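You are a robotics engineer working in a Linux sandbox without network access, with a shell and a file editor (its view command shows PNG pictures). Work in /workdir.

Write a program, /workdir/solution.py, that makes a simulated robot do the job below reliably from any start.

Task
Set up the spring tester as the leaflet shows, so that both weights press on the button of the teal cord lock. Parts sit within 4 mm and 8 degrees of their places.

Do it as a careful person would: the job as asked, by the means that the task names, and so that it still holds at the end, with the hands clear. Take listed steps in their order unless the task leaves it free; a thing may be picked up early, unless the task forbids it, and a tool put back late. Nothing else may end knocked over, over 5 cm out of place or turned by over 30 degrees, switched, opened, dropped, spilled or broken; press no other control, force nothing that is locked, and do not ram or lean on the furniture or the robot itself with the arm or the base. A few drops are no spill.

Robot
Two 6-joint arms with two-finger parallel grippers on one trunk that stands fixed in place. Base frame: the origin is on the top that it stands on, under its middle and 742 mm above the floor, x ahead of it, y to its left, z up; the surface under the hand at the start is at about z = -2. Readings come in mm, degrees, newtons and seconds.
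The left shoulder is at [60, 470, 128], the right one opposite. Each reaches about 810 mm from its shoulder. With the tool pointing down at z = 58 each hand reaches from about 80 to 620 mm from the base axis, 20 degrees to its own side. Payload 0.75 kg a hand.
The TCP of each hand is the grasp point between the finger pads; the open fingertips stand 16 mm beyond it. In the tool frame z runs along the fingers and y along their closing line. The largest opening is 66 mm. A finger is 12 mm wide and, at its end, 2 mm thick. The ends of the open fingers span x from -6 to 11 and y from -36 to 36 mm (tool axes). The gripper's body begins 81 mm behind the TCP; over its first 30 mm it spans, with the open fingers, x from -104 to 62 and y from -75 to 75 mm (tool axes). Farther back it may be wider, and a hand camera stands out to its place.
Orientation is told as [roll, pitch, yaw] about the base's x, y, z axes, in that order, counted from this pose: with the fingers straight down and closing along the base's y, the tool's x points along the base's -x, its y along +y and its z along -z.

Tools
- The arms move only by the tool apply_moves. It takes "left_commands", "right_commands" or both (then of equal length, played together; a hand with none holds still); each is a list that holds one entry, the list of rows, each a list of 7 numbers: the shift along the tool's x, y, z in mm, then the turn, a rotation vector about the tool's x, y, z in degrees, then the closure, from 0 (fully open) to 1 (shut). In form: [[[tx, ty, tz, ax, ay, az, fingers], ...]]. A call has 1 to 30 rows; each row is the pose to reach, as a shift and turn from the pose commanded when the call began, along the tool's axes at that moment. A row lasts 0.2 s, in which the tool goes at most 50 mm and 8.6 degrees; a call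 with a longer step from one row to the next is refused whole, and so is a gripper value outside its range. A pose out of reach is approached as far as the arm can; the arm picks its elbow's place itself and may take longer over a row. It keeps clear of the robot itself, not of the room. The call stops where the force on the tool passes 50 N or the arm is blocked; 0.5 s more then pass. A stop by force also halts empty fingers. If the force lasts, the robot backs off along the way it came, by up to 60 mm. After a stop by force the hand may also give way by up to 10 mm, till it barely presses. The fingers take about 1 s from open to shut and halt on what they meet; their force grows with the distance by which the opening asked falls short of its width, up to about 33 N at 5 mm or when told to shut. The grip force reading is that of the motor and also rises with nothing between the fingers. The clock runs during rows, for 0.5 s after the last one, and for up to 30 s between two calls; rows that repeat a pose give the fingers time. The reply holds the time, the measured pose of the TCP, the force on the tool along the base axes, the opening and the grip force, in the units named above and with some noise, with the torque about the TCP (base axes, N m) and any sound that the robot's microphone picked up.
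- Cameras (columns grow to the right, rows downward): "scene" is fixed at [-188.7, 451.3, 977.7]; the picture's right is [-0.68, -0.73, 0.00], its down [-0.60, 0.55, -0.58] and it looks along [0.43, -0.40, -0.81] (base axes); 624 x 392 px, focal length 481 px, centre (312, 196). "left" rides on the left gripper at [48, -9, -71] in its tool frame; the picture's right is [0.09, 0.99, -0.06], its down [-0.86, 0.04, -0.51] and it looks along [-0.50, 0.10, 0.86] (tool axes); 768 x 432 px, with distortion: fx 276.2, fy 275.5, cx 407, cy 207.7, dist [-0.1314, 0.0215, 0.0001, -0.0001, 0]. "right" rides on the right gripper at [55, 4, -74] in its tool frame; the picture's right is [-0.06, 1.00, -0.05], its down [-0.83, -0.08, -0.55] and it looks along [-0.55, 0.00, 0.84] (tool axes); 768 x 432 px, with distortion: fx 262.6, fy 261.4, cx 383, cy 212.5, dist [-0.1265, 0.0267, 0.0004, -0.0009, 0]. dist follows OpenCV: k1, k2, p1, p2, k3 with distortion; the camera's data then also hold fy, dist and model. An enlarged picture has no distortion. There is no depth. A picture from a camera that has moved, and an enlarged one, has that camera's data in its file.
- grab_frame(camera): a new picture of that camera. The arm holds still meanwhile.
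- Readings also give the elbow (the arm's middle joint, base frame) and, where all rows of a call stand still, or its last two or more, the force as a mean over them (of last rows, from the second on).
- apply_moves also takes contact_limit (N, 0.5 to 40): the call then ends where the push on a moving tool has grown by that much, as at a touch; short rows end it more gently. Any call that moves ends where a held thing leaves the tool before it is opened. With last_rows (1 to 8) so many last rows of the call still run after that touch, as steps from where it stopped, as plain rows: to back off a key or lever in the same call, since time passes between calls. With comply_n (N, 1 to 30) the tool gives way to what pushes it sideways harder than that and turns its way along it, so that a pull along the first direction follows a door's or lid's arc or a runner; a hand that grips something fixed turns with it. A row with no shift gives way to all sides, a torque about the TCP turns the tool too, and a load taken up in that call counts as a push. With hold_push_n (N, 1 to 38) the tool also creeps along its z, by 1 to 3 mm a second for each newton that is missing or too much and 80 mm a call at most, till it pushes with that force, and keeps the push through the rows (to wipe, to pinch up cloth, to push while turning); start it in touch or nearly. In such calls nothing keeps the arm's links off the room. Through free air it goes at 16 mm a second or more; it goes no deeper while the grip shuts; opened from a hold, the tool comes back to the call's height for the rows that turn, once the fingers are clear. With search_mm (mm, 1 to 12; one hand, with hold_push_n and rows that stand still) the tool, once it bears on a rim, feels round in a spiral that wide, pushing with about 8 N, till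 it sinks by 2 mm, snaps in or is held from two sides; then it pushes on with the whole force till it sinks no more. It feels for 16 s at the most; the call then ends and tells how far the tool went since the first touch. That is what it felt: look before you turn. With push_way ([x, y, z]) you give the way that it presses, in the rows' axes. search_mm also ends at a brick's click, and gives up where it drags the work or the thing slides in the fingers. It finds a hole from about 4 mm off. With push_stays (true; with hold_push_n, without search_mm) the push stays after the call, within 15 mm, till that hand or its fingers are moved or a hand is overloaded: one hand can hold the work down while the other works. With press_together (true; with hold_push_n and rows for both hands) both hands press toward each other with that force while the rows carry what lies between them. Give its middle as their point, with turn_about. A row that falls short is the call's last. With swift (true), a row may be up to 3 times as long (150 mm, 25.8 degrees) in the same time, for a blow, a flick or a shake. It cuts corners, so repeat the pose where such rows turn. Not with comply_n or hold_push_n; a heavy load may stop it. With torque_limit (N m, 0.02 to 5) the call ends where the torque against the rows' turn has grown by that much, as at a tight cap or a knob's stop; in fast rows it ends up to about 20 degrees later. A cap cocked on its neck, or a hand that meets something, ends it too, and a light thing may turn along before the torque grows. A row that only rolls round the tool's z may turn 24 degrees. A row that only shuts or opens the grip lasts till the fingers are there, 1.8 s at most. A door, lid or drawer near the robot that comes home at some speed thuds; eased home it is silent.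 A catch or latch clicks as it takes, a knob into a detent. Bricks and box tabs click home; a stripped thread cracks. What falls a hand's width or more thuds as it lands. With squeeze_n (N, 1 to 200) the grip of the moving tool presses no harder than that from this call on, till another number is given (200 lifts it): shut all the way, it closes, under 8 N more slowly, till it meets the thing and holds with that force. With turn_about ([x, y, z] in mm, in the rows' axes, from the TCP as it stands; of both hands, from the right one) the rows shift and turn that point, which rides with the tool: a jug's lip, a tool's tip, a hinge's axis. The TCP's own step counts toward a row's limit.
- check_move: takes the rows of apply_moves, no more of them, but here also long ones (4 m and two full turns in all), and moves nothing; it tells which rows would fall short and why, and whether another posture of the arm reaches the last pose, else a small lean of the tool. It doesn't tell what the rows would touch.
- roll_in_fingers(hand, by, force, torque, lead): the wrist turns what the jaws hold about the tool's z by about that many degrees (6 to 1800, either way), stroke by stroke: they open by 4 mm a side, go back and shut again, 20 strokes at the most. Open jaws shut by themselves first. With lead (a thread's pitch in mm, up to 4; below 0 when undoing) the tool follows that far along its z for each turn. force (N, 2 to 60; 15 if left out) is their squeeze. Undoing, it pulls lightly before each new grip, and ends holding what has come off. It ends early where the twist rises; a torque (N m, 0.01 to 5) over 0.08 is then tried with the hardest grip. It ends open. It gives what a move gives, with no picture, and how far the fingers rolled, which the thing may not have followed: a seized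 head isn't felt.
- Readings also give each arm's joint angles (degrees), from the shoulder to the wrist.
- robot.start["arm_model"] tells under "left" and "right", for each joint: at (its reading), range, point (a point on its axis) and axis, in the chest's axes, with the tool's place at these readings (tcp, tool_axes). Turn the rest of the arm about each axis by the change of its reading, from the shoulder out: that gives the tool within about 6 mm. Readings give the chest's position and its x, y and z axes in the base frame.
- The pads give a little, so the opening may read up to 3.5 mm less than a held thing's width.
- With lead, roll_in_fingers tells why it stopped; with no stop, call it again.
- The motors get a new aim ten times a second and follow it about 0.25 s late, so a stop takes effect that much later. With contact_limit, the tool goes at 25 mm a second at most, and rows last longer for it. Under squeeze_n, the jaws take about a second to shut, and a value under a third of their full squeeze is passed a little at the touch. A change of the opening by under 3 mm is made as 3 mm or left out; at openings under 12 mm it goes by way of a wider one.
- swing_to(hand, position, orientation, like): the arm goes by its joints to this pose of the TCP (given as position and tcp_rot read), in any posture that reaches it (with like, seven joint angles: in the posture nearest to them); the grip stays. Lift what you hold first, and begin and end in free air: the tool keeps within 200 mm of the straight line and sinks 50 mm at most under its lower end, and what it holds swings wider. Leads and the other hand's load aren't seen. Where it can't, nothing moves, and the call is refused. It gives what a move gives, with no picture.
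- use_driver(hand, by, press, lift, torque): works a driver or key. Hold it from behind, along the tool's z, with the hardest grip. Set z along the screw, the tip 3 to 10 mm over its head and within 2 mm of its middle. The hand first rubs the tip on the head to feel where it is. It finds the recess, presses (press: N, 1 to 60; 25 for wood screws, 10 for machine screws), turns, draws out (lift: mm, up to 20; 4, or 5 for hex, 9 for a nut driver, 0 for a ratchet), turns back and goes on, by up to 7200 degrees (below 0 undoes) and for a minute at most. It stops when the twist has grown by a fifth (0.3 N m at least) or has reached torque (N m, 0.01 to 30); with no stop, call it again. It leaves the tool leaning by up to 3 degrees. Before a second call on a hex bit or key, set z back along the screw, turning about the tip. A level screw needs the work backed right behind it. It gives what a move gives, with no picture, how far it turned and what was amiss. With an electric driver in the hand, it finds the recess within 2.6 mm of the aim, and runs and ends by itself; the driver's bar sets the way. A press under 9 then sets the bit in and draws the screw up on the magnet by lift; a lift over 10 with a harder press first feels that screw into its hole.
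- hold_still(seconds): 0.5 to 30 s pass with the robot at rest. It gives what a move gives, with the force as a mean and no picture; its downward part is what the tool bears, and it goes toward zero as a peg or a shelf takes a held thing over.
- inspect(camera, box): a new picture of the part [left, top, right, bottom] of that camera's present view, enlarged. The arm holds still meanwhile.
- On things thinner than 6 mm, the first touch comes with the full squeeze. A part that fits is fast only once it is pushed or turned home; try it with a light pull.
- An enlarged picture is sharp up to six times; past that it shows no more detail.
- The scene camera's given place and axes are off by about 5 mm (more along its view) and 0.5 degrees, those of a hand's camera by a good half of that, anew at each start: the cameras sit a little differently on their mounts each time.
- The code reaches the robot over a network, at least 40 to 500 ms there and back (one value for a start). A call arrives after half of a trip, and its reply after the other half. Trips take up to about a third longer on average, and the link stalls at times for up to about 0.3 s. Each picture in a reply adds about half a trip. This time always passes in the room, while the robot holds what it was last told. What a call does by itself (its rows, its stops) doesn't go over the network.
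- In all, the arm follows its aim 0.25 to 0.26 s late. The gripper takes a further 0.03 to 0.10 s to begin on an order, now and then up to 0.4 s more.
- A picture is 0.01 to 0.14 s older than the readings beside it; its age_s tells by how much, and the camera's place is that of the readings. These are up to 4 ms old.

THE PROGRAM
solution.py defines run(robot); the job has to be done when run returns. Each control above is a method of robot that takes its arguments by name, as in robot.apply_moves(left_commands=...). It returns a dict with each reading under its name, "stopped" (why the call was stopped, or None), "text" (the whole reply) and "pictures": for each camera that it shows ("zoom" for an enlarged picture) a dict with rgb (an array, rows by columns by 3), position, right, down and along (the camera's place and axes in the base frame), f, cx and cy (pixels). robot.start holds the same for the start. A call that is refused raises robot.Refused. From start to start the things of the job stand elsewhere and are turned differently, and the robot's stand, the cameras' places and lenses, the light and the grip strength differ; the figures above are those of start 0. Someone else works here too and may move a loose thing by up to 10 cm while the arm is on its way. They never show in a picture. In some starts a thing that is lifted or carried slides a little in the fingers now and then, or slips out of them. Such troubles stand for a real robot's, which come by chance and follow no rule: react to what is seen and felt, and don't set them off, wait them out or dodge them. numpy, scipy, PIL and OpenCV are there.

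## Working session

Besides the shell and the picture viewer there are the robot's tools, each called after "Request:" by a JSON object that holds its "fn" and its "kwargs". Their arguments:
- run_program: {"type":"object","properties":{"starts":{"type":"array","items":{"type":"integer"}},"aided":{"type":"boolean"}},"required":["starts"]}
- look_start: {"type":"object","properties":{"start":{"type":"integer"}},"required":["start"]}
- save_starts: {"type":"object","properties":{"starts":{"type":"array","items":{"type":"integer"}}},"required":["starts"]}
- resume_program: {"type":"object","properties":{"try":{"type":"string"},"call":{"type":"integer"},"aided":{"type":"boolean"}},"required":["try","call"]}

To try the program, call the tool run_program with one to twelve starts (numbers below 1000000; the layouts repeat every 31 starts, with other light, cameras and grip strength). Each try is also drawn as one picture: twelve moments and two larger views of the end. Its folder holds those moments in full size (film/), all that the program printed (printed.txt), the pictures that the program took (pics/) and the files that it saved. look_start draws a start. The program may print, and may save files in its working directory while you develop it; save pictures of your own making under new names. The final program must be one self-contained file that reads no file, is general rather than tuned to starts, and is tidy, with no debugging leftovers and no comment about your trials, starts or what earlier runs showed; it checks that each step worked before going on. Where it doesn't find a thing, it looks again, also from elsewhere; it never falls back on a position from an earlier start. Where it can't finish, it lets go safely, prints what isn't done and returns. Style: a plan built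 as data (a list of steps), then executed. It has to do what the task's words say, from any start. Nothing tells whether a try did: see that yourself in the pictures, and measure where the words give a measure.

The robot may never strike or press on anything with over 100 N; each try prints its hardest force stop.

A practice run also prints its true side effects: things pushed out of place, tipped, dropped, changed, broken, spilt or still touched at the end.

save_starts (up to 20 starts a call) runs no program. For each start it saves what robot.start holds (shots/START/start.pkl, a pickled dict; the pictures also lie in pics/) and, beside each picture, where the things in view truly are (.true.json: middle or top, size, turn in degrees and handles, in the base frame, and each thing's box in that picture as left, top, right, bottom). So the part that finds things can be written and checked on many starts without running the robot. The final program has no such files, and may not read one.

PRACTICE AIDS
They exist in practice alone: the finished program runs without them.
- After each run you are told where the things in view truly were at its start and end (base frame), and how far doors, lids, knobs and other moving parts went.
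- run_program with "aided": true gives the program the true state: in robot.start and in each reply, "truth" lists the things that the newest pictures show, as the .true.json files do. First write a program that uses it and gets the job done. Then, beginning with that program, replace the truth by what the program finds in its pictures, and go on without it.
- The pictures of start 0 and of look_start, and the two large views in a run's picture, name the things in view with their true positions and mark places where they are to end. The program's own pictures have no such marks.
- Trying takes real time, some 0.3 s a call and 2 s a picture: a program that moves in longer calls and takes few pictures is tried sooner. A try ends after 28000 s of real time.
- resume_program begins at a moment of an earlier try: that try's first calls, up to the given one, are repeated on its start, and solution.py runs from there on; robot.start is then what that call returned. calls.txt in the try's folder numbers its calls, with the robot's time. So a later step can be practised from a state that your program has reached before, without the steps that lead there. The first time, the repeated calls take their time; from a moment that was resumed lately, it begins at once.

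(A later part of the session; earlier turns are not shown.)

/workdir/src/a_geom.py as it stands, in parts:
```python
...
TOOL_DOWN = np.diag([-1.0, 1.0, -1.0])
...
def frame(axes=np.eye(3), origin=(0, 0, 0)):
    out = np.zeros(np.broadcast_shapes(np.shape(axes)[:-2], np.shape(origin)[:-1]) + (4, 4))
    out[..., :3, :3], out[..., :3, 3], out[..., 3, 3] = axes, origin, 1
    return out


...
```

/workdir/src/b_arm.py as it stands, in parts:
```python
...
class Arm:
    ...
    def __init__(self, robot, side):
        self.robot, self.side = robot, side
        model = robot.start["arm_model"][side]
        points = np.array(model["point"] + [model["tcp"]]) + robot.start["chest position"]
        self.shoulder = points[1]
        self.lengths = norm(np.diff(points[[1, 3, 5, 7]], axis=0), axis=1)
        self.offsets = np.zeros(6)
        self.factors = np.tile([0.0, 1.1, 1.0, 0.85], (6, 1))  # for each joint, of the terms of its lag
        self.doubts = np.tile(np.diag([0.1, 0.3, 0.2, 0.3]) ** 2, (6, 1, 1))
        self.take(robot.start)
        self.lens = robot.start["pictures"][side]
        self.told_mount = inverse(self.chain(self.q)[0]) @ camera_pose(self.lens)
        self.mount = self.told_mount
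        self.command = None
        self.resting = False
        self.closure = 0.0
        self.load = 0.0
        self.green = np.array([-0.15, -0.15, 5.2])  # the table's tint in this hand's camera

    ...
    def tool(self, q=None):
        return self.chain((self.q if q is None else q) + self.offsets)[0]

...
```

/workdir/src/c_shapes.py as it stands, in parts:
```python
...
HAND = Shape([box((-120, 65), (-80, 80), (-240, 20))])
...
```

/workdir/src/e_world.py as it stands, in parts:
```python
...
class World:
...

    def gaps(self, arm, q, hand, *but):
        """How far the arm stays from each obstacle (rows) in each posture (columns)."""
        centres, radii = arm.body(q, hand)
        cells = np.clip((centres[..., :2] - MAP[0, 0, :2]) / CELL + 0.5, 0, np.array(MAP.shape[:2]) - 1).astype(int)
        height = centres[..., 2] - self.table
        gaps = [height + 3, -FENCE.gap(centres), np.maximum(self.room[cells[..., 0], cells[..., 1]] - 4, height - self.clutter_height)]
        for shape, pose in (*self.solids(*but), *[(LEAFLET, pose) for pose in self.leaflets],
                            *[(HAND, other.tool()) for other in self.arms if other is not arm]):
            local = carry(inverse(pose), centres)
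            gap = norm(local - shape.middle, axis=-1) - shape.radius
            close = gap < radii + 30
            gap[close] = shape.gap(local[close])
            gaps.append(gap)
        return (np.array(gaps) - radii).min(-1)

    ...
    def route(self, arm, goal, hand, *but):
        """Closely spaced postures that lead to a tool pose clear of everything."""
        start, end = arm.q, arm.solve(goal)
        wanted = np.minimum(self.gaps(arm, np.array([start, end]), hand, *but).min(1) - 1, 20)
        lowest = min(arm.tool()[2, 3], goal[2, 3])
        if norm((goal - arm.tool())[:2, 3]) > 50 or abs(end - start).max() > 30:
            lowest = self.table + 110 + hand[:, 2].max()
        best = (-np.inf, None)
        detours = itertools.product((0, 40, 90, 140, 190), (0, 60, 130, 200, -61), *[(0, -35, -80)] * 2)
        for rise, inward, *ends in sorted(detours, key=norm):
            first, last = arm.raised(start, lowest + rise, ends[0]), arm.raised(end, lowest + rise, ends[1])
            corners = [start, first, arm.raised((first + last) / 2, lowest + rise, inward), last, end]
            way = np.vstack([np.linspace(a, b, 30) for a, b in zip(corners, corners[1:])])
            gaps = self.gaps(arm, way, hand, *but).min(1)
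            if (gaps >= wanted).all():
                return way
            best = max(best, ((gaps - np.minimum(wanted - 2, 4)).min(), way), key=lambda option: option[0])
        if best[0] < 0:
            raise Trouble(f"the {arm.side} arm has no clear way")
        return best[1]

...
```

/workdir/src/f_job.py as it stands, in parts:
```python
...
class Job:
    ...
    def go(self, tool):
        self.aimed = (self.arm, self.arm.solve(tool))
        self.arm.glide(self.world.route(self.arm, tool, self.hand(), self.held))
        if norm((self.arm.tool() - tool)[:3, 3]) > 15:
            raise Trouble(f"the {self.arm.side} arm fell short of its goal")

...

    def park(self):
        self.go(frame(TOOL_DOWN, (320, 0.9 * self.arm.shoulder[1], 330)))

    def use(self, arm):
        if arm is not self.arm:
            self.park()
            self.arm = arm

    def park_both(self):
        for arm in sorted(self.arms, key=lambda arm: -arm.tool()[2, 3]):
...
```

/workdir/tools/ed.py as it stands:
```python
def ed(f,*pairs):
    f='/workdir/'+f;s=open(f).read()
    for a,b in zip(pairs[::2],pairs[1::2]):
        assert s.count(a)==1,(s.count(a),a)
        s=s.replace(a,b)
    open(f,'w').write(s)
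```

```bash
cd /workdir && cat dev/debug_tail.py build.sh tools/brief.py tools/log.sh; cat dev/lib.py
```

```text
# ======== dev only
import pickle,time,traceback
np.set_printoptions(suppress=True,precision=2,linewidth=200)
DBG=open('debug.txt','w');REC=[];JOB=[]
def dbg(*a):
    print(*a,file=DBG,flush=True)
def _wrap(cls,name,after=None,before=None):
    f=getattr(cls,name)
    def g(self,*a,**k):
        if before:before(self,*a,**k)
        r=f(self,*a,**k)
        if after:after(self,r,*a,**k)
        return r
    setattr(cls,name,g)
def _sh(s): return s.__dict__.setdefault('_t',(s.pieces,s.lines,s.rings,s.sleeves))
TN={'base':'tester base','rack':'tester rack','bridge':'guide bridge','weight':'ring weight','push rod':'push rod','nest':'brass nest','post':'tester post','cord lock':'cord lock'}
class _Robot:
    def __init__(s,r): s.r=r;s.n=0;s.truth=None
    def __getattr__(s,k):
        f=getattr(s.r,k)
        if k in('start','Refused'):return f
        def g(**a):
            s.n+=1;r=f(**a);s.last=r
            if k=='inspect':s.truth=r.get('truth')
            if r['stopped'] or 'ound' in r['text']:dbg('   !!',s.n,r['stopped'],[l for l in r['text'].split('\n') if 'ound' in l])
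            return r
        return g
def _look(job,view,*a,**k):
    p=dict(job.robot.last['pictures']['zoom']);p.pop('rgb')
    view.rec=dict(n=job.robot.n,pic=p,camera=view.camera,tool=job.arm.tool(),opening=job.arm.opening,side=job.arm.side,q=job.arm.q,fits=[],truth=job.robot.truth,table=job.world.table,wide=not a,green=view.green);REC.append(view.rec)
def _locate(view,s,shape,pose,pivot,doubt,blockers=()):
    view.rec['fits'].append(dict(kind=shape.name,start=pose,pivot=pivot,doubt=doubt,pose=s.pose,score=s.score,support=s.support,shape=_sh(shape.shape),blockers=[(_sh(b),p) for b,p in blockers]))
def terr(kind,pose):
    m=carry(pose,{'cord lock':8*Z,'base':9*Z}.get(kind.name,kind.shape.middle))
    c=[m-x['centre'] for x in JOB[0].robot.truth or () if x['name']==TN[kind.name]]
    return 'at '+str(m.round(1))+' z'+str(pose[:3,2])+(' err '+str(min(c,key=norm).round(1)) if c else '')
def _sight(job,r,thing,doubt,*a,**k):
    f=max(REC[-1]['fits'],key=lambda f:f['score']);P=f['pivot']
    dbg('   sight',job.robot.n,thing.kind.name,r,round(f['score'],2),as_six(inverse(P)@f['pose']@inverse(f['start'])@P),terr(thing.kind,f['pose']))
_wrap(Job,'look',_look);_wrap(View,'locate',_locate);_wrap(Job,'sight',_sight)
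_wrap(Job,'examine',lambda j,s,kind,*a:dbg('   examine',j.robot.n,kind.name,round(s.score,2),terr(kind,s.pose)))
_wrap(Job,'measure_grip',lambda j,r,*a,**k:dbg('   grip',j.robot.n,len(REC[-1]['fits']),round(max(REC[-1]['fits'],key=lambda f:f['support'])['score'],2),as_six(shift(-PINCH)@j.grip@inverse(j._g)@shift(PINCH)),j.arm.opening,terr(j.held.kind,j.held.pose)),lambda j,*a,**k:setattr(j,'_g',j.grip))
_wrap(Job,'go',lambda j,r,T:dbg('  go',j.robot.n,j.arm.side,T[:3,3].round(),j.arm.q.round(),'off',(j.arm.tool()-T)[:3,3].round(1)))
_wrap(Arm,'settle',lambda a,r,T,*x,**k:dbg('   settle',a.robot.n-a._n,(a.tool()-T)[:3,3],turn_vector(a.tool()@inverse(T))),lambda a,*x,**k:setattr(a,'_n',a.robot.n))
_wrap(Arm,'line',lambda a,r,T,*x,**k:dbg('   line',a.robot.n,(a.tool()-T)[:3,3],a.reply[a.side+'_ft_force']))
_wrap(Job,'wiggle',lambda j,r,T,*a:dbg('   wiggle',j.robot.n,(j.arm.tool()-T)[:3,3],j.arm.reply[j.arm.side+'_ft_force']))
_wrap(World,'plan',lambda w,m,t,*a:dbg('  plan',t.kind.name,m.arm.side,round(m.cost,1),'lean',np.degrees(np.arcsin(-m.tool[2,0])).round(),m.arm.solve(m.tool).round(),None if m.goal is None else (m.goal[:3,3],m.goal[:3,2]),round(time.process_time()-w._t,1),'s'),lambda w,*a:setattr(w,'_t',time.process_time()))
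_wrap(Job,'seek',None,lambda j,t:dbg('  SEEK',t.kind.name))
_wrap(Job,'__init__',lambda j,*a:JOB.append(j))
MOT=[]
_wrap(Arm,'send',lambda a,r,aims,*x,**k:MOT.append(dict(n=a.robot.n,side=a.side,q0=a._q0,q1=a.q,aims=a.angles(aims),load=a.load,f=a.reply[a.side+'_ft_force'],path=a._path,ways=a._ways)),lambda a,*x,**k:setattr(a,'_q0',a.q))
_wrap(Arm,'aims',None,lambda a,path,ways=0.,*x:(setattr(a,'_path',path),setattr(a,'_ways',ways)))
FAULT=0;DROPPED={}
_go=Job.go
def _faulty_go(job,tool):
    if FAULT and job.held is not None and job.held not in DROPPED:
        rng=np.random.default_rng(int(abs(job.robot.start['left_position'][0])*10)+len(DROPPED)+100*FAULT);DROPPED[job.held]=1
        mode=rng.choice(['start','end','none'],p=[.4,.4,.2]);arm=job.arm
        if mode=='end':_go(job,tool)
        if mode!='none':
            d=turn(rng.uniform(0,360)*Z)[:,0]*rng.uniform(0,5)
            path=arm.solve(shift(np.outer(np.arange(1,5),d+1.5*Z))@arm.tool());dbg('  FAULT',job.held.kind.name,mode,d)
            try:arm.send(arm.aims(path),np.full(4,1-(job.width+7)/66))
            finally:arm.opening=0;arm.closure=1-(job.width+7)/66
            raise Trouble('injected drop')
    _go(job,tool)
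Job.go=_faulty_go
_ti=Trouble.__init__
def _tinit(s,*a): dbg('  TROUBLE',JOB[0].robot.n,*a);_ti(s,*a)
Trouble.__init__=_tinit
_attempt=attempt
def attempt(job,step,*a):
    dbg('STEP',step.name,'call',job.robot.n,'t',job.arm.reply['time_s'],'cpu',round(time.process_time()))
    if STOP and step.name.startswith(STOP):raise SystemExit
    r=_attempt(job,step,*a)
    if step.action.__name__=='calibrate':
        for a in job.arms:dbg('  CAL',a.side,a.offsets,as_six(inverse(a.told_mount)@a.mount))
        dbg('  CAL base',as_six(job.world.base.pose))
    if step.action.__name__=='survey':
        dbg('  LEAFLETS',[as_six(p).round() for p in job.world.leaflets])
        w=job.world;SURVEY.update(things=[(t.kind.name,t.pose,t.score) for t in w.things],seen=w.seen.copy(),bare=w.bare.copy(),room=w.room.astype('f2'),leaflets=w.leaflets,table=w.table)
    return r
SURVEY={}
_run=run
def run(robot):
    try:_run(_Robot(robot))
    except SystemExit:pass
    finally:
        j=JOB[0];dbg('END call',j.robot.n,'t',j.arm.reply['time_s'],'cpu',round(time.process_time()))
        pickle.dump(dict(rec=REC,survey=SURVEY,mot=MOT,cal=[(a.offsets,a.mount) for a in j.arms],start=dict(robot.start)),open('log.pkl','wb'))
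#!/bin/bash
# ./build.sh [debug [stop-at-step]]
cd /workdir
cat src/*.py > solution.py
if [ "$1" = debug ]; then cat dev/debug_tail.py >> solution.py; echo "STOP='$2'" >> solution.py; fi
python3 -c "import runpy;runpy.run_path('solution.py')" && wc -l solution.py
import sys,glob,re
for pat in sys.argv[1:]:
  for d in sorted(glob.glob(f'/workdir/runs/{pat}*'),key=lambda d:int(d.split('start')[1])):
    print('==',d.split('/')[-1]);step='';row=[]
    for l in open(d+'/debug.txt'):
        l=re.sub(' +',' ',l).replace('[ ','[').strip();w=l.split()
        if w[0]=='STEP':step=' '.join(w[1:3])
        if w[0]=='END':print(l)
        if w[0]=='plan':plan=l
        if w[0] in('TROUBLE','SEEK','FAULT','wiggle') and 'injected' not in l or (w[0]=='!!' and 'left the tool' not in l):print(f' [{step}]',l[:110])
        if w[0]=='sight':
            m=re.search(r'(True|False) (\S+) \[(.*?)\]',l);c=[abs(float(x)) for x in m[3].split()]
            if float(m[2])<.52 or max(c[:2])>6 or c[2]>9:print(f' [{step}]',l[:130])
        if w[0]=='grip':
            c=[abs(float(x)) for x in re.search(r'\[(.*?)\]',l)[1].split()]
            if int(w[2])>4 or float(w[3])<.5 or max(c)>3:print(f' [{step}]',l[:130])
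#!/bin/bash
# log.sh RUN [from-step-prefix] [to-step-prefix]
awk -v a="STEP ${2:-nest}" -v b="STEP ${3:-zzz}" 'index($0,a)==1{p=1} index($0,b)==1{p=0} p' /workdir/runs/$1/debug.txt | sed 's/  */ /g; s/\[ /[/g' | cut -c1-170
import glob,pickle,json,sys,time
for _f in sorted(glob.glob('/workdir/src/*.py')): exec(compile(open(_f).read(),_f,'exec'))
np.set_printoptions(suppress=True,precision=2,linewidth=200)
from PIL import Image
def sv(name,ims,cols=1,scale=1):
    h=max(i.shape[0] for i in ims);w=max(i.shape[1] for i in ims)
    M=np.zeros((h*((len(ims)+cols-1)//cols),w*cols,3),np.uint8)
    for k,i in enumerate(ims):M[k//cols*h:k//cols*h+i.shape[0],k%cols*w:k%cols*w+i.shape[1]]=i
    if scale!=1:M=cv2.resize(M,None,fx=scale,fy=scale,interpolation=cv2.INTER_AREA)
    Image.fromarray(M).save(name)
def crop(v,shape,pose,size=400,txt='',blockers=(),gamma=.65,dots=True):
    c=v.project(carry(pose,shape.corners));m=(c.min(0)+c.max(0))/2;h=min((c.max(0)-c.min(0)).max()*.58+3,450)
    k=size/2/h;M=np.array([[k,0,size/2-k*m[0]],[0,k,size/2-k*m[1]]])
    im=cv2.warpAffine((255*(v.image/255)**gamma).astype('u1'),M,(size,size),flags=cv2.INTER_CUBIC)
    if dots:
        p,n,_=v.outline(shape,pose,blockers)
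        for u in (v.project(carry(pose,p))-m)*k+size/2: cv2.circle(im,tuple(np.round(u*16).astype(int).tolist()),10,(255,0,255),-1,cv2.LINE_AA,4)
    cv2.putText(im,txt,(3,14),0,.45,(255,255,0),1,cv2.LINE_AA)
    return im
KIND={k.name:k for k in(BASE,RACK,BRIDGE,WEIGHT,ROD,NEST,POST,LOCK)}
SH={'tester base':BASE,'brass nest':NEST,'cord lock':LOCK,'tester post':POST,'guide bridge':BRIDGE,'push rod':ROD,'ring weight':WEIGHT,'tester rack':RACK}
SH={k:v.shape for k,v in SH.items()}
def true_pose(x,truth=()):
    sh=SH[x['name']]
    if x['name']=='cord lock':
        b=[t for t in truth if t['name']=='teal lock button']
        ax=-unit(np.array(b[0]['axis'])) if b else -turn(Z*x['yaw'])[:,0]
        return frame(swing(Z,ax),np.array(x['centre'])-8*ax)
    return frame(turn(Z*x['yaw']),np.array(x['centre'])-sh.middle[2]*Z)
def level(shape,pose): return shift(carry(pose,shape.middle))

def load(run):
    d=glob.glob(f'/workdir/runs/{run}')[0];L=pickle.load(open(d+'/log.pkl','rb'));L['dir']=d;L['by']={r['n']:r for r in L['rec']}
    F=sorted(glob.glob(d+'/pics/*_zoom.png'),key=lambda f:int(f.split('/')[-1].split('_')[0]))
    if len(F)!=len(L['rec']):print('pictures',len(F),len(L['rec']))
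    for r,f in zip(L['rec'],F):r['file']=f
    return L
def view_of(L,n):
    r=L['by'][n];p=dict(r['pic']);p['rgb']=np.array(Image.open(r['file']).convert('RGB'))
    return View(p,r['camera'],(finger_shape(r['opening']),r['tool']),r.get('green',np.array([-.13,-.1,5.2]))),r
def blockers_of(f): return [(KIND[k].shape if isinstance(k,str) else Shape(*k),p) for k,p in f['blockers']]
def kind_of(f): return replace(KIND[f['kind']],shape=Shape(*f['shape'])) if 'shape' in f else KIND[f['kind']]
class Fake:
    def __init__(s,start): s.start=start
def job_of(L):
    j=Job(Fake(L['start']));w=j.world;S=L['survey']
    for a,(o,m) in zip(j.arms,L['cal']):
        a.offsets,a.mount=o,m;a.q=a.solve(frame(TOOL_DOWN,(320,.9*a.shoulder[1],330)))
    for t,(n,p,s) in zip(w.things,S['things']):t.pose,t.score=p,s
    w.seen,w.bare,w.room,w.leaflets,w.table,w.clutter_height=S['seen'],S['bare'],S['room'].astype(float),S['leaflets'],S['table'],42.
    return j
```

```bash
cd /workdir && ls runs | tail -20; tools/log.sh 015_start8 bridge push | head -60
```

```text
010_start3
010_start4
010_start5
010_start6
010_start7
010_start9
011_start2
012_start2
013_start2
013_start3
014_start0
014_start1
014_start4
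014_start5
014_start6
014_start7
015_start10
015_start11
015_start8
015_start9
STEP bridge onto the posts call 425 t 916.0 cpu 153
 plan bridge left 2.0 lean 7.0 [-60. -20. 22. -13. 87. 90.] None 0.1 s
 go 428 left [320. -59. 47.] [-60. -19. 15. -13. 94. 90.] off [-1. -0.5 2.8]
 sight 431 bridge True 0.78 [-0.25 -1.1 4.19 -0.14 0.59 -1.38] at [320.8 -59.7 6.4] z[-0. -0. 1.] err [-0.2 5.3 3.4]
 plan bridge left 3.5 lean -15.0 [-58. -19. 20. -21. 89. -87.] None 0.1 s
 go 433 left [309. -66. 49.] [-58. -18. 13. -21. 95. -88.] off [-1.8 -1. 6.4]
 sight 435 bridge True 0.73 [-0. -0.84 -0.76 -0.24 0.33 -0.18] at [320.7 -60.5 5.7] z[0.01 0. 1. ] err [-0.3 4.5 2.7]
 plan bridge left inf lean -45.0 [-48. 24. 0. -137. 116. -79.] None 2.1 s
 TROUBLE 435 no hand can get at the bridge
 plan bridge left inf lean -45.0 [-48. 24. 0. -137. 116. -79.] None 2.0 s
 TROUBLE 436 no hand can get at the bridge
 plan bridge left inf lean -45.0 [-48. 24. 0. -137. 116. -79.] None 2.0 s
 TROUBLE 437 no hand can get at the bridge
 plan bridge left inf lean -45.0 [-48. 24. 0. -137. 116. -79.] None 2.2 s
 TROUBLE 438 no hand can get at the bridge
 plan bridge right 9.3 lean -37.0 [70. -60. 106. -65. 28. -89.] (array([294. , -48. , -2.31]), array([0., 0., 1.])) 2.2 s
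 go 440 left [320. 423. 330.] [-9. -94. 75. -7. 109. -9.] off [-1.2 -1.1 -1.3]
 go 443 right [293. -75. 45.] [70. -63. 105. -57. 31. -98.] off [-0.6 -0.5 -2.2]
 sight 445 bridge True 0.72 [0.75 3.17 -0.58 0.18 -0.37 0.71] at [321.5 -57.4 5.1] z[-0. -0. 1.] err [0.5 7.6 2.1]
 plan bridge right 0.7 lean 8.0 [59. -49. 77. -8. 57. 30.] None 0.1 s
 go 447 right [322. -57. 49.] [59. -51. 75. -8. 61. 30.] off [-0.2 -0.8 -1. ]
 sight 449 bridge True 0.79 [0.25 0.53 0.16 -0.07 0.11 0.05] at [321.7 -56.8 5.3] z[0. 0. 1.] err [0.7 8.2 2.3]
 plan bridge right 0.2 lean 7.0 [59. -48. 77. -8. 57. 30.] None 0.1 s
 settle 2 [-0.11 -0.59 -0.51] [-0.14 0.1 -0.21]
 line 452 [0.05 -0.1 -0.28] [1.2, 1.7, -1.9]
 settle 0 [0.05 -0.1 -0.28] [0.01 0.23 -0.11]
 grip 458 4 0.73 [-0.13 0.53 -0.13 0.15 0.02 0.05] 21.4 at [319.9 -57.8 35. ] z[0.01 0.01 1. ] err [0.9 8.2 3. ]
 FAULT bridge start [3.85 -2.39 0. ]
 TROUBLE 459 injected drop
 SEEK bridge
 go 463 right [278. -132. 273.] [57. -76. 68. -3. 90. -6.] off [0. -0. -0.1]
 examine 466 bridge 0.7 at [323.4 -57.3 3.7] z[-0.01 -0.01 1. ] err [1.4 6.7 0.7]
 examine 467 bridge 0.72 at [323.4 -57.4 3.9] z[-0.01 -0.01 1. ] err [1.4 6.6 0.9]
 plan bridge right 1.4 lean -0.0 [58. -45. 71. -4. 66. -154.] None 0.1 s
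 go 470 right [321. -59. 48.] [58. -48. 69. -4. 70. -154.] off [-2. 0.5 -1.2]
 sight 472 bridge True 0.74 [-0.16 0.99 1.74 -0. 0. 0.23] at [323.2 -56.4 5.6] z[-0. -0.01 1. ] err [1.2 7.6 2.6]
 plan bridge right 0.9 lean -0.0 [58. -45. 71. -4. 66. -154.] None 0.1 s
 settle 1 [-0.35 0.09 1.56] [0.11 0. 0.2 ]
 line 474 [-0.17 0.45 -0.55] [0.0, -0.2, -0.2]
 settle 0 [-0.17 0.45 -0.55] [-0.05 0.07 0.26]
 grip 479 4 0.66 [-0.46 -0.63 0.4 -0.05 -0.37 -0.16] 21.6 at [321.9 -56.7 34.8] z[0. -0. 1.] err [0.9 7.3 2.8]
 go 481 right [230. 63. 103.] [72. -31. 28. -3. 95. 30.] off [-0. 1.5 0.9]
 sight 483 base True 0.9 [0.13 0.13 0.04 -0.14 -0.47 0.19] at [228.2 61.8 7.8] z[0. 0. 1.] err [-0.8 6.8 2.8]
 grip 484 4 0.76 [0.1 -0. -0.22 0.02 0.23 -0. ] 21.6 at [228.2 63.2 89.4] z[0.01 -0.01 1. ] err [-0.8 7.2 3.4]
 line 485 [0.22 1.11 0.15] [4.3, 14.5, 1.1]
 line 486 [-0.97 -0.41 -0.19] [-4.4, -10.9, -4.4]
 sight 488 base True 0.9 [-0.07 0.33 0.08 0.01 -0.01 -0.03] at [228.1 62.1 7.9] z[0. 0. 1.] err [-0.9 7.1 2.9]
 grip 489 4 0.77 [0.02 -0.02 -0.01 -0.01 0.09 0. ] 21.6 at [227.3 61.4 78.2] z[0.01 0.01 1. ] err [-0.7 7.4 3.2]
 settle 8 [-0.08 -0.43 -0.29] [-0.19 0.04 0.03]
 line 498 [0.23 -0.4 -0.89] [0.6, 0.8, -1.2]
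 line 499 [-0.07 -0.59 -0.29] [-2.8, -10.2, -4.0]
 line 500 [-0.26 -1.36 -1.99] [-2.2, -8.3, -4.9]
 line 501 [0.15 0.43 1.25] [0.3, -1.8, -1.9]
 line 502 [-0.24 0.07 0.37] [2.6, 9.4, 0.5]
 sight 507 base True 0.78 [0.65 -0.19 -0.44 -0.06 0.03 0.07] at [228.7 61.9 7.5] z[0. 0. 1.] err [-0.3 6.9 2.5]
 sight 508 bridge True 0.79 [-0.49 0.04 0.18 -0.1 0.11 -0.04] at [228.4 62.1 63.6] z[0. 0. 1.] err [-0.6 6.1 2.6]
```

```bash
cd /workdir && tools/log.sh 015_start9 first bridge | grep -v "line\|settle" | head -150
```

```text
STEP first post into the base call 260 t 477.0 cpu 92
 plan post right 13.8 lean 60.0 [87. -26. 45. -59. 28. 76.] (array([102.5 , -174. , 4.92]), array([1., 0., 0.])) 12.2 s
 plan post right 14.0 lean 52.0 [81. -23. 35. -32. 32. 47.] (array([102.5 , -174. , 4.92]), array([1., 0., 0.])) 12.5 s
 go 261 right [164. 236. 103.] [87. -29. 43. -51. 31. 67.] off [0.4 0.9 -1.4]
 sight 263 post True 0.8 [-2.91 1.02 1.4 0.42 0.19 -0.07] at [166.6 246. 43.1] z[0.01 -0.01 1. ] err [-7.4 -1. 4.1]
 sight 264 rack True 0.86 [-3.26 0.95 2.01 -0.09 -0.3 -0.64] at [189.8 204.2 11. ] z[0. -0. 1.] err [-8.2 -0.8 3. ]
 plan post right 13.5 lean 60.0 [88. -26. 45. -60. 28. 77.] (array([102.5 , -174. , 4.92]), array([1., 0., 0.])) 12.3 s
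 plan post right 13.8 lean 60.0 [82. -26. 44. -55. 24. 70.] (array([102.5 , -174. , 4.92]), array([1., 0., 0.])) 11.7 s
 grip 281 4 0.67 [0.36 0.2 -0.24 0.01 -0.32 -0.02] 12.6 at [166.2 245.7 84.2] z[0.01 -0.01 1. ] err [-6.8 -2.3 4.2]
 FAULT post start [0.72 -1.7 0. ]
 TROUBLE 282 injected drop
 SEEK post
 go 287 right [146. 60. 268.] [72. -57. 46. 25. 80. 133.] off [0.7 -2.3 -0.8]
 examine 290 rack 0.9 at [191.1 202.7 9.7] z[0.01 -0.01 1. ] err [-6.9 -2.3 1.7]
 examine 291 post 0.08 at [288.6 -31.2 35.2] z[0.01 -0.01 1. ] err [96.6 -253.2 9.2]
 examine 292 post 0.18 at [208.1 169.2 39.7] z[0.02 -0. 1. ] err [16.1 -52.8 13.7]
 examine 293 post 0.3 at [162.5 158.1 41.9] z[0.01 0. 1. ] err [-29.5 -63.9 15.9]
 examine 294 post 0.68 at [217.7 243.6 41.3] z[0.01 -0. 1. ] err [-6.3 -2.4 2.3]
 examine 295 post 0.1 at [150.1 247.4 43.4] z[0.03 0. 1. ] err [-41.9 25.4 17.4]
 examine 296 post 0.22 at [153.8 367.9 23.1] z[-0.04 -0.04 1. ] err [-70.2 121.9 -15.9]
 examine 297 post 0.01 at [269.4 90. 3.8] z[-0.98 0.2 -0. ] err [77.4 -132. -22.2]
 examine 298 post 0.17 at [218.4 262.1 5.9] z[-0.59 -0.8 0.01] err [-5.6 16.1 -33.1]
 examine 299 post 0.13 at [262.6 -16.7 45.2] z[0. 0.01 1. ] err [70.6 -238.7 19.2]
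 go 300 right [320. -423. 330.] [9. -94. 75. 4. 108. 11.] off [-1.3 1.5 -0.8]
 go 301 left [260. 306. 271.] [-21. -89. 86. -26. 110. -54.] off [0.6 0.3 1.7]
 examine 304 post 0.01 at [288.6 -29.8 34.2] z[0. -0.01 1. ] err [96.6 -251.8 8.2]
 examine 305 post 0.03 at [214.6 156.9 41.2] z[0.02 -0.01 1. ] err [22.6 -65.1 15.2]
 examine 306 post -0.0 at [167.5 173.9 38.7] z[0.02 -0.01 1. ] err [-24.5 -48.1 12.7]
 examine 307 post 0.07 at [165.9 239.5 42.5] z[0. -0. 1.] err [-26.1 17.5 16.5]
 examine 308 post 0.25 at [491.7 -166.1 -7.2] z[0.72 -0.69 0.07] err [299.7 -388.1 -33.2]
 examine 309 post 0.19 at [249.7 -6. 47.6] z[-0.01 -0. 1. ] err [57.7 -228. 21.6]
 examine 310 post 0.37 at [223.8 -25.6 11. ] z[-0.91 -0.42 -0.01] err [31.8 -247.6 -15. ]
 go 311 left [324. 256. 290.] [-33. -79. 67. -11. 105. -64.] off [0.6 -0.5 0.3]
 examine 314 post 0.06 at [216.9 160.4 40.3] z[0.01 -0.02 1. ] err [24.9 -61.6 14.3]
 examine 315 post 0.03 at [170.9 245.1 43. ] z[0.01 0.01 1. ] err [-21.1 23.1 17. ]
 examine 316 post 0.26 at [486.3 -150.7 6.3] z[0.73 -0.69 0.02] err [294.3 -372.7 -19.7]
 examine 317 post 0.19 at [482.3 -126.8 1.6] z[-0.02 -1. 0.02] err [290.3 -348.8 -24.4]
 examine 318 post 0.11 at [446.6 -24.3 32.7] z[-0.02 -0. 1. ] err [222.6 -270.3 -6.3]
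 go 319 left [255. 154. 290.] [-55. -69. 54. -6. 113. -25.] off [0. 1.7 0.8]
 examine 322 post 0.03 at [217.2 152.7 40.4] z[0.01 -0.01 1. ] err [25.2 -69.3 14.4]
 examine 323 post 0.29 at [177.2 175.5 45.8] z[0. -0.01 1. ] err [-14.8 -46.5 19.8]
 examine 324 post 0.11 at [177.1 235.6 39.4] z[0.02 0.01 1. ] err [-14.9 13.6 13.4]
 examine 325 post 0.0 at [147. -360. 27.4] z[0. 0. 1.] err [-45. -582. 1.4]
 examine 326 post 0.16 at [212.3 -28.9 42.1] z[0.02 0.03 1. ] err [20.3 -250.9 16.1]
 examine 327 post 0.13 at [162.8 367. 27.3] z[0.03 0.02 1. ] err [-61.2 121. -11.7]
 examine 328 post 0.0 at [456. 309. 27.4] z[0. 0. 1.] err [232. 63. -11.6]
 go 329 left [256. 248. 290.] [-52. -85. 74. 5. 108. 41.] off [0.2 -0.5 -0.1]
 examine 332 post 0.05 at [284. -23.8 32.6] z[-0. -0.01 1. ] err [92. -245.8 6.6]
 examine 333 post 0.08 at [212.3 166.2 39.8] z[0.01 -0.01 1. ] err [20.3 -55.8 13.8]
 examine 334 post -0.01 at [168.1 174.5 38.7] z[0.01 -0.01 1. ] err [-23.9 -47.5 12.7]
 examine 335 post 0.1 at [165.7 237.8 42.5] z[0. 0. 1.] err [-26.3 15.8 16.5]
 examine 336 post 0.36 at [251.6 -7.9 22. ] z[-0.91 -0.41 0.01] err [59.6 -229.9 -4. ]
 examine 337 post 0.13 at [223.9 -15.4 19.8] z[0.72 0.7 0.01] err [31.9 -237.4 -6.2]
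 go 338 left [263. 94. 273.] [-56. -64. 51. -12. 103. 93.] off [-0.8 1.3 1.3]
 examine 341 post 0.05 at [286.1 -34.7 35.6] z[0.01 -0.01 1. ] err [94.1 -256.7 9.6]
 examine 342 post 0.02 at [217.1 147.3 40.3] z[0. -0.02 1. ] err [25.1 -74.7 14.3]
 examine 343 post -0.01 at [168.7 173.6 41.4] z[0.01 -0. 1. ] err [-23.3 -48.4 15.4]
 examine 344 post 0.07 at [175.4 239.7 40.3] z[0.02 -0.01 1. ] err [-16.6 17.7 14.3]
 examine 345 post 0.08 at [401.8 13.4 24.9] z[-0. -0. 1.] err [177.8 -232.6 -14.1]
 examine 346 post 0.16 at [229.5 -31.5 46.5] z[0. 0.01 1. ] err [37.5 -253.5 20.5]
 examine 347 post 0.14 at [259.7 -21.9 50. ] z[-0.02 0.04 1. ] err [67.7 -243.9 24. ]
 examine 348 post 0.12 at [526.8 -174.2 1.9] z[0.81 -0.59 0.01] err [302.8 -420.2 -37.1]
 go 349 left [331. 348. 290.] [-29. -87. 76. 7. 105. 64.] off [1.2 -1.6 -0.2]
 examine 352 post 0.03 at [285.8 -29.6 34.4] z[0.01 -0.01 1. ] err [93.8 -251.6 8.4]
 examine 353 post 0.04 at [214.4 165.8 38.3] z[0.02 -0.01 1. ] err [22.4 -56.2 12.3]
 examine 354 post 0.32 at [231.8 -26.9 6.9] z[-0.93 -0.37 0.03] err [39.8 -248.9 -19.1]
 examine 355 post 0.17 at [258.4 2.4 47.2] z[0.01 -0. 1. ] err [66.4 -219.6 21.2]
 examine 356 post 0.11 at [429.5 -71.9 30.9] z[-0.01 0.01 1. ] err [237.5 -293.9 4.9]
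 examine 357 post 0.09 at [480.7 -125.8 24.6] z[0.02 0.01 1. ] err [288.7 -347.8 -1.4]
 go 359 left [319. 152. 290.] [-47. -73. 60. -9. 95. -136.] off [0.1 0. 0.6]
 examine 362 post 0.06 at [216.7 145.9 40.1] z[0.01 -0.02 1. ] err [24.7 -76.1 14.1]
 examine 363 post 0.16 at [170.4 147.5 39.2] z[0.01 -0.02 1. ] err [-21.6 -74.5 13.2]
 examine 364 post 0.12 at [263.7 -8.6 44.6] z[-0.03 0.02 1. ] err [71.7 -230.6 18.6]
 examine 365 post 0.17 at [241.8 -17.6 47.1] z[-0.02 0.02 1. ] err [49.8 -239.6 21.1]
 examine 366 post 0.62 at [219.8 245.7 36.2] z[0.01 0.01 1. ] err [-4.2 -0.3 -2.8]
 examine 367 post 0.01 at [-28.3 26.6 7.4] z[0.26 0.97 0.03] err [-220.3 -195.4 -18.6]
 go 368 left [319. -48. 271.] [-58. -47. 29. -17. 81. -148.] off [-0.1 -2.6 -4.3]
 examine 372 post 0.32 at [293.6 -36.5 31.1] z[-0.02 0. 1. ] err [101.6 -258.5 5.1]
 examine 373 post 0.21 at [216.7 168.9 39.1] z[0.01 0.02 1. ] err [24.7 -53.1 13.1]
 examine 374 post 0.1 at [170.3 171.6 42.8] z[-0.01 -0.02 1. ] err [-21.7 -50.4 16.8]
 examine 375 post 0.06 at [177.8 237.3 34.2] z[0.04 0. 1. ] err [-14.2 15.3 8.2]
 examine 376 post 0.0 at [597. 372. 27.4] z[0. 0. 1.] err [373. 126. -11.6]
 examine 377 post 0.09 at [479.3 189.8 5. ] z[-0.63 -0.78 0. ] err [255.3 -56.2 -34. ]
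 examine 378 post 0.12 at [263. -23. 44.1] z[0. 0. 1.] err [71. -245. 18.1]
 examine 379 post 0.01 at [148.8 -374.6 22. ] z[0.01 0.05 1. ] err [-43.2 -596.6 -4. ]
 go 380 left [320. 423. 330.] [-9. -94. 75. -1. 108. -8.] off [1.4 0.4 -0.4]
 go 381 right [331. -350. 286.] [26. -85. 75. -2. 107. -34.] off [-0.2 0.3 -0.5]
 examine 384 post 0.29 at [435.2 128.9 -2.9] z[0.25 0.97 -0.05] err [211.2 -117.1 -41.9]
 examine 385 post 0.0 at [582. -384. 27.4] z[0. 0. 1.] err [390. -606. 1.4]
 examine 386 post 0.26 at [73.5 -372.4 32.1] z[-0.03 -0.04 1. ] err [-118.5 -594.4 6.1]
 examine 387 post 0.05 at [167. -423.3 28.2] z[0. 0.02 1. ] err [-25. -645.3 2.2]
 go 388 right [453. -430. 269.] [0. -68. 57. 13. 104. -117.] off [-0.2 0.2 -0.1]
 examine 391 post 0.05 at [288. -31.4 35.7] z[0.01 -0.01 1. ] err [96. -253.4 9.7]
 examine 392 post 0.1 at [218.6 152.1 37.4] z[0.02 -0.01 1. ] err [26.6 -69.9 11.4]
 examine 393 post 0.02 at [173.7 160.9 51.4] z[0.02 0.03 1. ] err [-18.3 -61.1 25.4]
 examine 394 post 0.06 at [161.6 240.2 36.4] z[0.03 -0. 1. ] err [-30.4 18.2 10.4]
 examine 395 post 0.13 at [210.7 -594.6 10. ] z[-0.03 -1. -0.01] err [18.7 -816.6 -16. ]
 examine 396 post 0.27 at [475. -7.8 4.6] z[0.01 1. 0.04] err [251. -253.8 -34.4]
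 examine 397 post 0.06 at [481.7 -114.1 7.4] z[0.39 0.92 -0.01] err [257.7 -360.1 -31.6]
 examine 398 post 0.2 at [177.9 -631.3 8.1] z[0.01 1. -0. ] err [-14.1 -853.3 -17.9]
 go 399 right [330. -146. 269.] [46. -71. 61. 10. 91. -42.] off [-1. 1.4 1.1]
 examine 402 post 0.08 at [299.3 -31.2 34.9] z[-0. -0.01 1. ] err [107.3 -253.2 8.9]
 examine 403 post 0.15 at [213.3 158.2 41.1] z[0.01 -0. 1. ] err [21.3 -63.8 15.1]
 examine 404 post 0.04 at [174.4 245.4 40.9] z[0.03 0. 1. ] err [-17.6 23.4 14.9]
 examine 405 post 0.02 at [254.2 -19.4 46.4] z[0. 0.01 1. ] err [62.2 -241.4 20.4]
 examine 406 post 0.1 at [222.2 -47.1 16.9] z[0.43 0.9 -0.01] err [30.2 -269.1 -9.1]
 examine 407 post 0.0 at [585. 165. 27.4] z[0. 0. 1.] err [361. -81. -11.6]
 examine 408 post 0.12 at [545. -140.1 5.3] z[1. -0. -0.01] err [321. -386.1 -33.7]
 go 409 right [103. -55. 286.] [78. -65. 49. 14. 106. 82.] off [0.2 0.3 0.7]
 examine 412 post 0.1 at [288.4 -31.3 37. ] z[0.02 -0.01 1. ] err [96.4 -253.3 11. ]
 examine 413 post 0.03 at [175.4 243.3 43.2] z[0.02 -0.02 1. ] err [-16.6 21.3 17.2]
 examine 414 post 0.25 at [181.1 -566.9 15.3] z[1. -0.02 0. ] err [-10.9 -788.9 -10.7]
 examine 415 post 0.19 at [208.6 -28.5 45.1] z[-0.02 0.04 1. ] err [16.6 -250.5 19.1]
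 examine 416 post 0.0 at [309. -384. 27.4] z[0. 0. 1.] err [117. -606. 1.4]
 plan post left 0.6 lean 7.0 [-52. -89. 123. -6. 49. 28.] None 0.8 s
 plan post left 1.0 lean 7.0 [-55. -89. 123. -1. 48. -8.] None 0.9 s
 go 417 right [320. -423. 330.] [9. -94. 75. 3. 108. 10.] off [0.6 -1.9 -0.6]
 go 419 left [218. 243. 108.] [-52. -94. 118. -6. 58. 28.] off [0.1 1.2 -1.3]
 sight 421 post True 0.73 [1.99 2.04 -3.07 -0.07 -0.26 0.02] at [219.7 245.7 38.2] z[0.01 0. 1. ] err [-4.3 -0.3 -0.8]
 sight 422 rack True 0.89 [2.19 1.58 -2.96 -0.48 -0.46 -0.35] at [193.3 204.3 6.8] z[0. 0. 1.] err [-4.7 -0.7 -1.2]
 SEEK post
 go 424 left [331. 348. 273.] [-17. -93. 85. -11. 93. 73.] off [0.6 0.1 0.1]
 examine 427 rack 0.9 at [195. 205.2 4. ] z[-0. 0. 1.] err [-3. 0.2 -4. ]
 examine 428 post -0.02 at [291.7 -31. 35.2] z[0.01 -0.01 1. ] err [110.7 -224. 9.2]
 examine 429 post 0.71 at [221.6 247. 36.3] z[0. 0. 1.] err [-2.4 1. -2.7]
 examine 430 post 0.08 at [186.6 240.6 34.7] z[0.01 -0.01 1. ] err [-37.4 -5.4 -4.3]
 examine 431 post 0.23 at [249.4 6.7 15.5] z[-0.93 -0.37 0.04] err [68.4 -186.3 -10.5]
 examine 432 post 0.04 at [224.5 -12.7 49.6] z[-0.02 -0. 1. ] err [43.5 -205.7 23.6]
 examine 433 post 0.05 at [162.6 375. 27.1] z[-0. 0.01 1. ] err [-61.4 129. -11.9]
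 examine 434 post 0.2 at [457.2 -67.5 3.1] z[0.97 0.24 -0.01] err [276.2 -260.5 -22.9]
 go 435 left [304. 232. 273.] [-37. -83. 75. -11. 96. 83.] off [2. 1.4 1.5]
 examine 438 post 0.04 at [285.5 -37.1 37.7] z[0.02 -0.01 1. ] err [104.5 -230.1 11.7]
 examine 439 post 0.05 at [217.9 166.9 34.9] z[-0. 0. 1.] err [36.9 -26.1 8.9]
 examine 440 post -0.0 at [166.5 173.2 34. ] z[-0.01 0.01 1. ] err [-14.5 -19.8 8. ]
 examine 441 post 0.1 at [178.4 261.9 36.9] z[-0.01 -0.01 1. ] err [-45.6 15.9 -2.1]
 examine 442 post 0.14 at [229.9 -17. 14.7] z[-0.69 -0.72 -0.02] err [48.9 -210. -11.3]
 examine 443 post 0.11 at [260.3 -8.5 46.9] z[0.01 0.03 1. ] err [79.3 -201.5 20.9]
 examine 444 post 0.05 at [433.4 -53.8 6.6] z[-0.3 0.95 0.01] err [252.4 -246.8 -19.4]
 go 445 left [180. 154. 290.] [-65. -77. 64. -8. 110. -35.] off [1.2 1.2 1.8]
 examine 448 post 0.11 at [294.4 -22.9 37.2] z[0.01 -0.03 1. ] err [113.4 -215.9 11.2]
 examine 449 post 0.08 at [224.9 150.1 37.6] z[0.01 0.05 1. ] err [43.9 -42.9 11.6]
 examine 450 post 0.28 at [167.5 174.7 34.2] z[0.01 -0. 1. ] err [-13.5 -18.3 8.2]
 examine 451 post 0.32 at [168.3 237.4 27.1] z[-0.01 0.05 1. ] err [-12.7 44.4 1.1]
 examine 452 post 0.39 at [239.3 0.5 44.9] z[-0.91 -0.41 0. ] err [58.3 -192.5 18.9]
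 examine 453 post 0.0 at [363. 240. 27.4] z[0. 0. 1.] err [139. -6. -11.6]
 examine 454 post 0.0 at [75. -363. 27.4] z[0. 0. 1.] err [-106. -556. 1.4]
 examine 455 post 0.02 at [341.6 241.3 8.7] z[-0.3 0.96 -0. ] err [117.6 -4.7 -30.3]
 go 456 left [243. 204. 273.] [-57. -92. 84. 3. 88. -26.] off [-0.2 1.3 0.2]
 examine 459 post 0.08 at [228.8 159. 36.5] z[-0. -0.01 1. ] err [47.8 -34. 10.5]
 examine 460 post 0.01 at [168.3 175.3 34.9] z[-0. 0. 1.] err [-12.7 -17.7 8.9]
```

```bash
cd /workdir && cat > /tmp/e.py <<'EOF'
exec(open('/workdir/tools/ed.py').read())
ed('src/b_arm.py','''        self.offsets = np.zeros(6)
        self.factors''','''        self.home = frame(TOOL_DOWN, (320, 0.9 * self.shoulder[1], 330))
        self.offsets = np.zeros(6)
        self.factors''')
ed('src/e_world.py','''    def gaps(self, arm, q, hand, *but):
        """How far the arm stays from each obstacle (rows) in each posture (columns)."""''','''    def gaps(self, arm, q, hand, *but, now=False):
        """How far the arm stays from each obstacle (rows) in each posture (columns).

        The other hand counts where it is `now`, or else at its home, to which it will have gone.
        """''',
'''*[(HAND, other.tool()) for other in self.arms if other is not arm]):''','''*[(HAND, other.tool() if now else other.home) for other in self.arms if other is not arm]):''',
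'''self.gaps(arm, np.array([start, end]), hand, *but).min(1)''','''self.gaps(arm, np.array([start, end]), hand, *but, now=True).min(1)''',
'''gaps = self.gaps(arm, way, hand, *but).min(1)''','''gaps = self.gaps(arm, way, hand, *but, now=True).min(1)''')
ed('src/f_job.py','''    def park(self):
        self.go(frame(TOOL_DOWN, (320, 0.9 * self.arm.shoulder[1], 330)))

''','',
'''            self.park()
            self.arm = arm

    def park_both''','''            self.go(self.arm.home)
            self.arm = arm

    def park_both''',
'''            self.arm = arm
            self.park()''','''            self.arm = arm
            self.go(arm.home)''')
EOF
python3 /tmp/e.py && ./build.sh debug && grep -h -B3 "left the tool" runs/01[0-4]*/debug.txt | cut -c1-150 | head -40
```

```text
1426 solution.py
   settle 3 [-0.85  0.05  1.14] [-0.13 -0.02  0.15]
   line 123 [ 0.54 -0.6   0.31] [0.7, 3.0, -1.3]
   settle 1 [ 0.25 -0.48  0.04] [-0.08  0.23  0.15]
   !! 127 stopped in row 6 (right hand): the held thing left the tool; the commanded pose is now the measured one []
  TROUBLE 127 the right arm stopped: stopped in row 6 (right hand): the held thing left the tool; the commanded pose is now the measured one
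--
   line 382 [ 0.46 -0.24  0.45] [3.0, -2.8, -0.7]
   settle 0 [ 0.46 -0.24  0.45] [ 0.11 -0.18  0.11]
   grip 387 4 0.74 [-0.35  0.78  0.32  0.25 -0.37  0.01] 21.4 at [362.3 150.8  32. ] z[ 0. -0.  1.] err [-0.7 -0.2  1. ]
   !! 388 stopped in row 5 (left hand): the held thing left the tool; the commanded pose is now the measured one []
  TROUBLE 388 the left arm stopped: stopped in row 5 (left hand): the held thing left the tool; the commanded pose is now the measured one
--
   line 264 [ 0.56 -0.17  1.02] [-0.7, 1.0, -1.5]
   settle 1 [ 0.2  -0.59  0.36] [-0.22  0.15 -0.04]
   grip 270 4 0.69 [ 0.01 -0.44  0.17 -0.57  0.17  0.07] 12.7 at [359.1 168.8  77.6] z[ 0.   -0.01  1.  ] err [-0.9 -1.2  0.6]
   !! 271 stopped in row 19 (left hand): the held thing left the tool; the commanded pose is now the measured one []
  TROUBLE 271 the left arm stopped: stopped in row 19 (left hand): the held thing left the tool; the commanded pose is now the measured one
```

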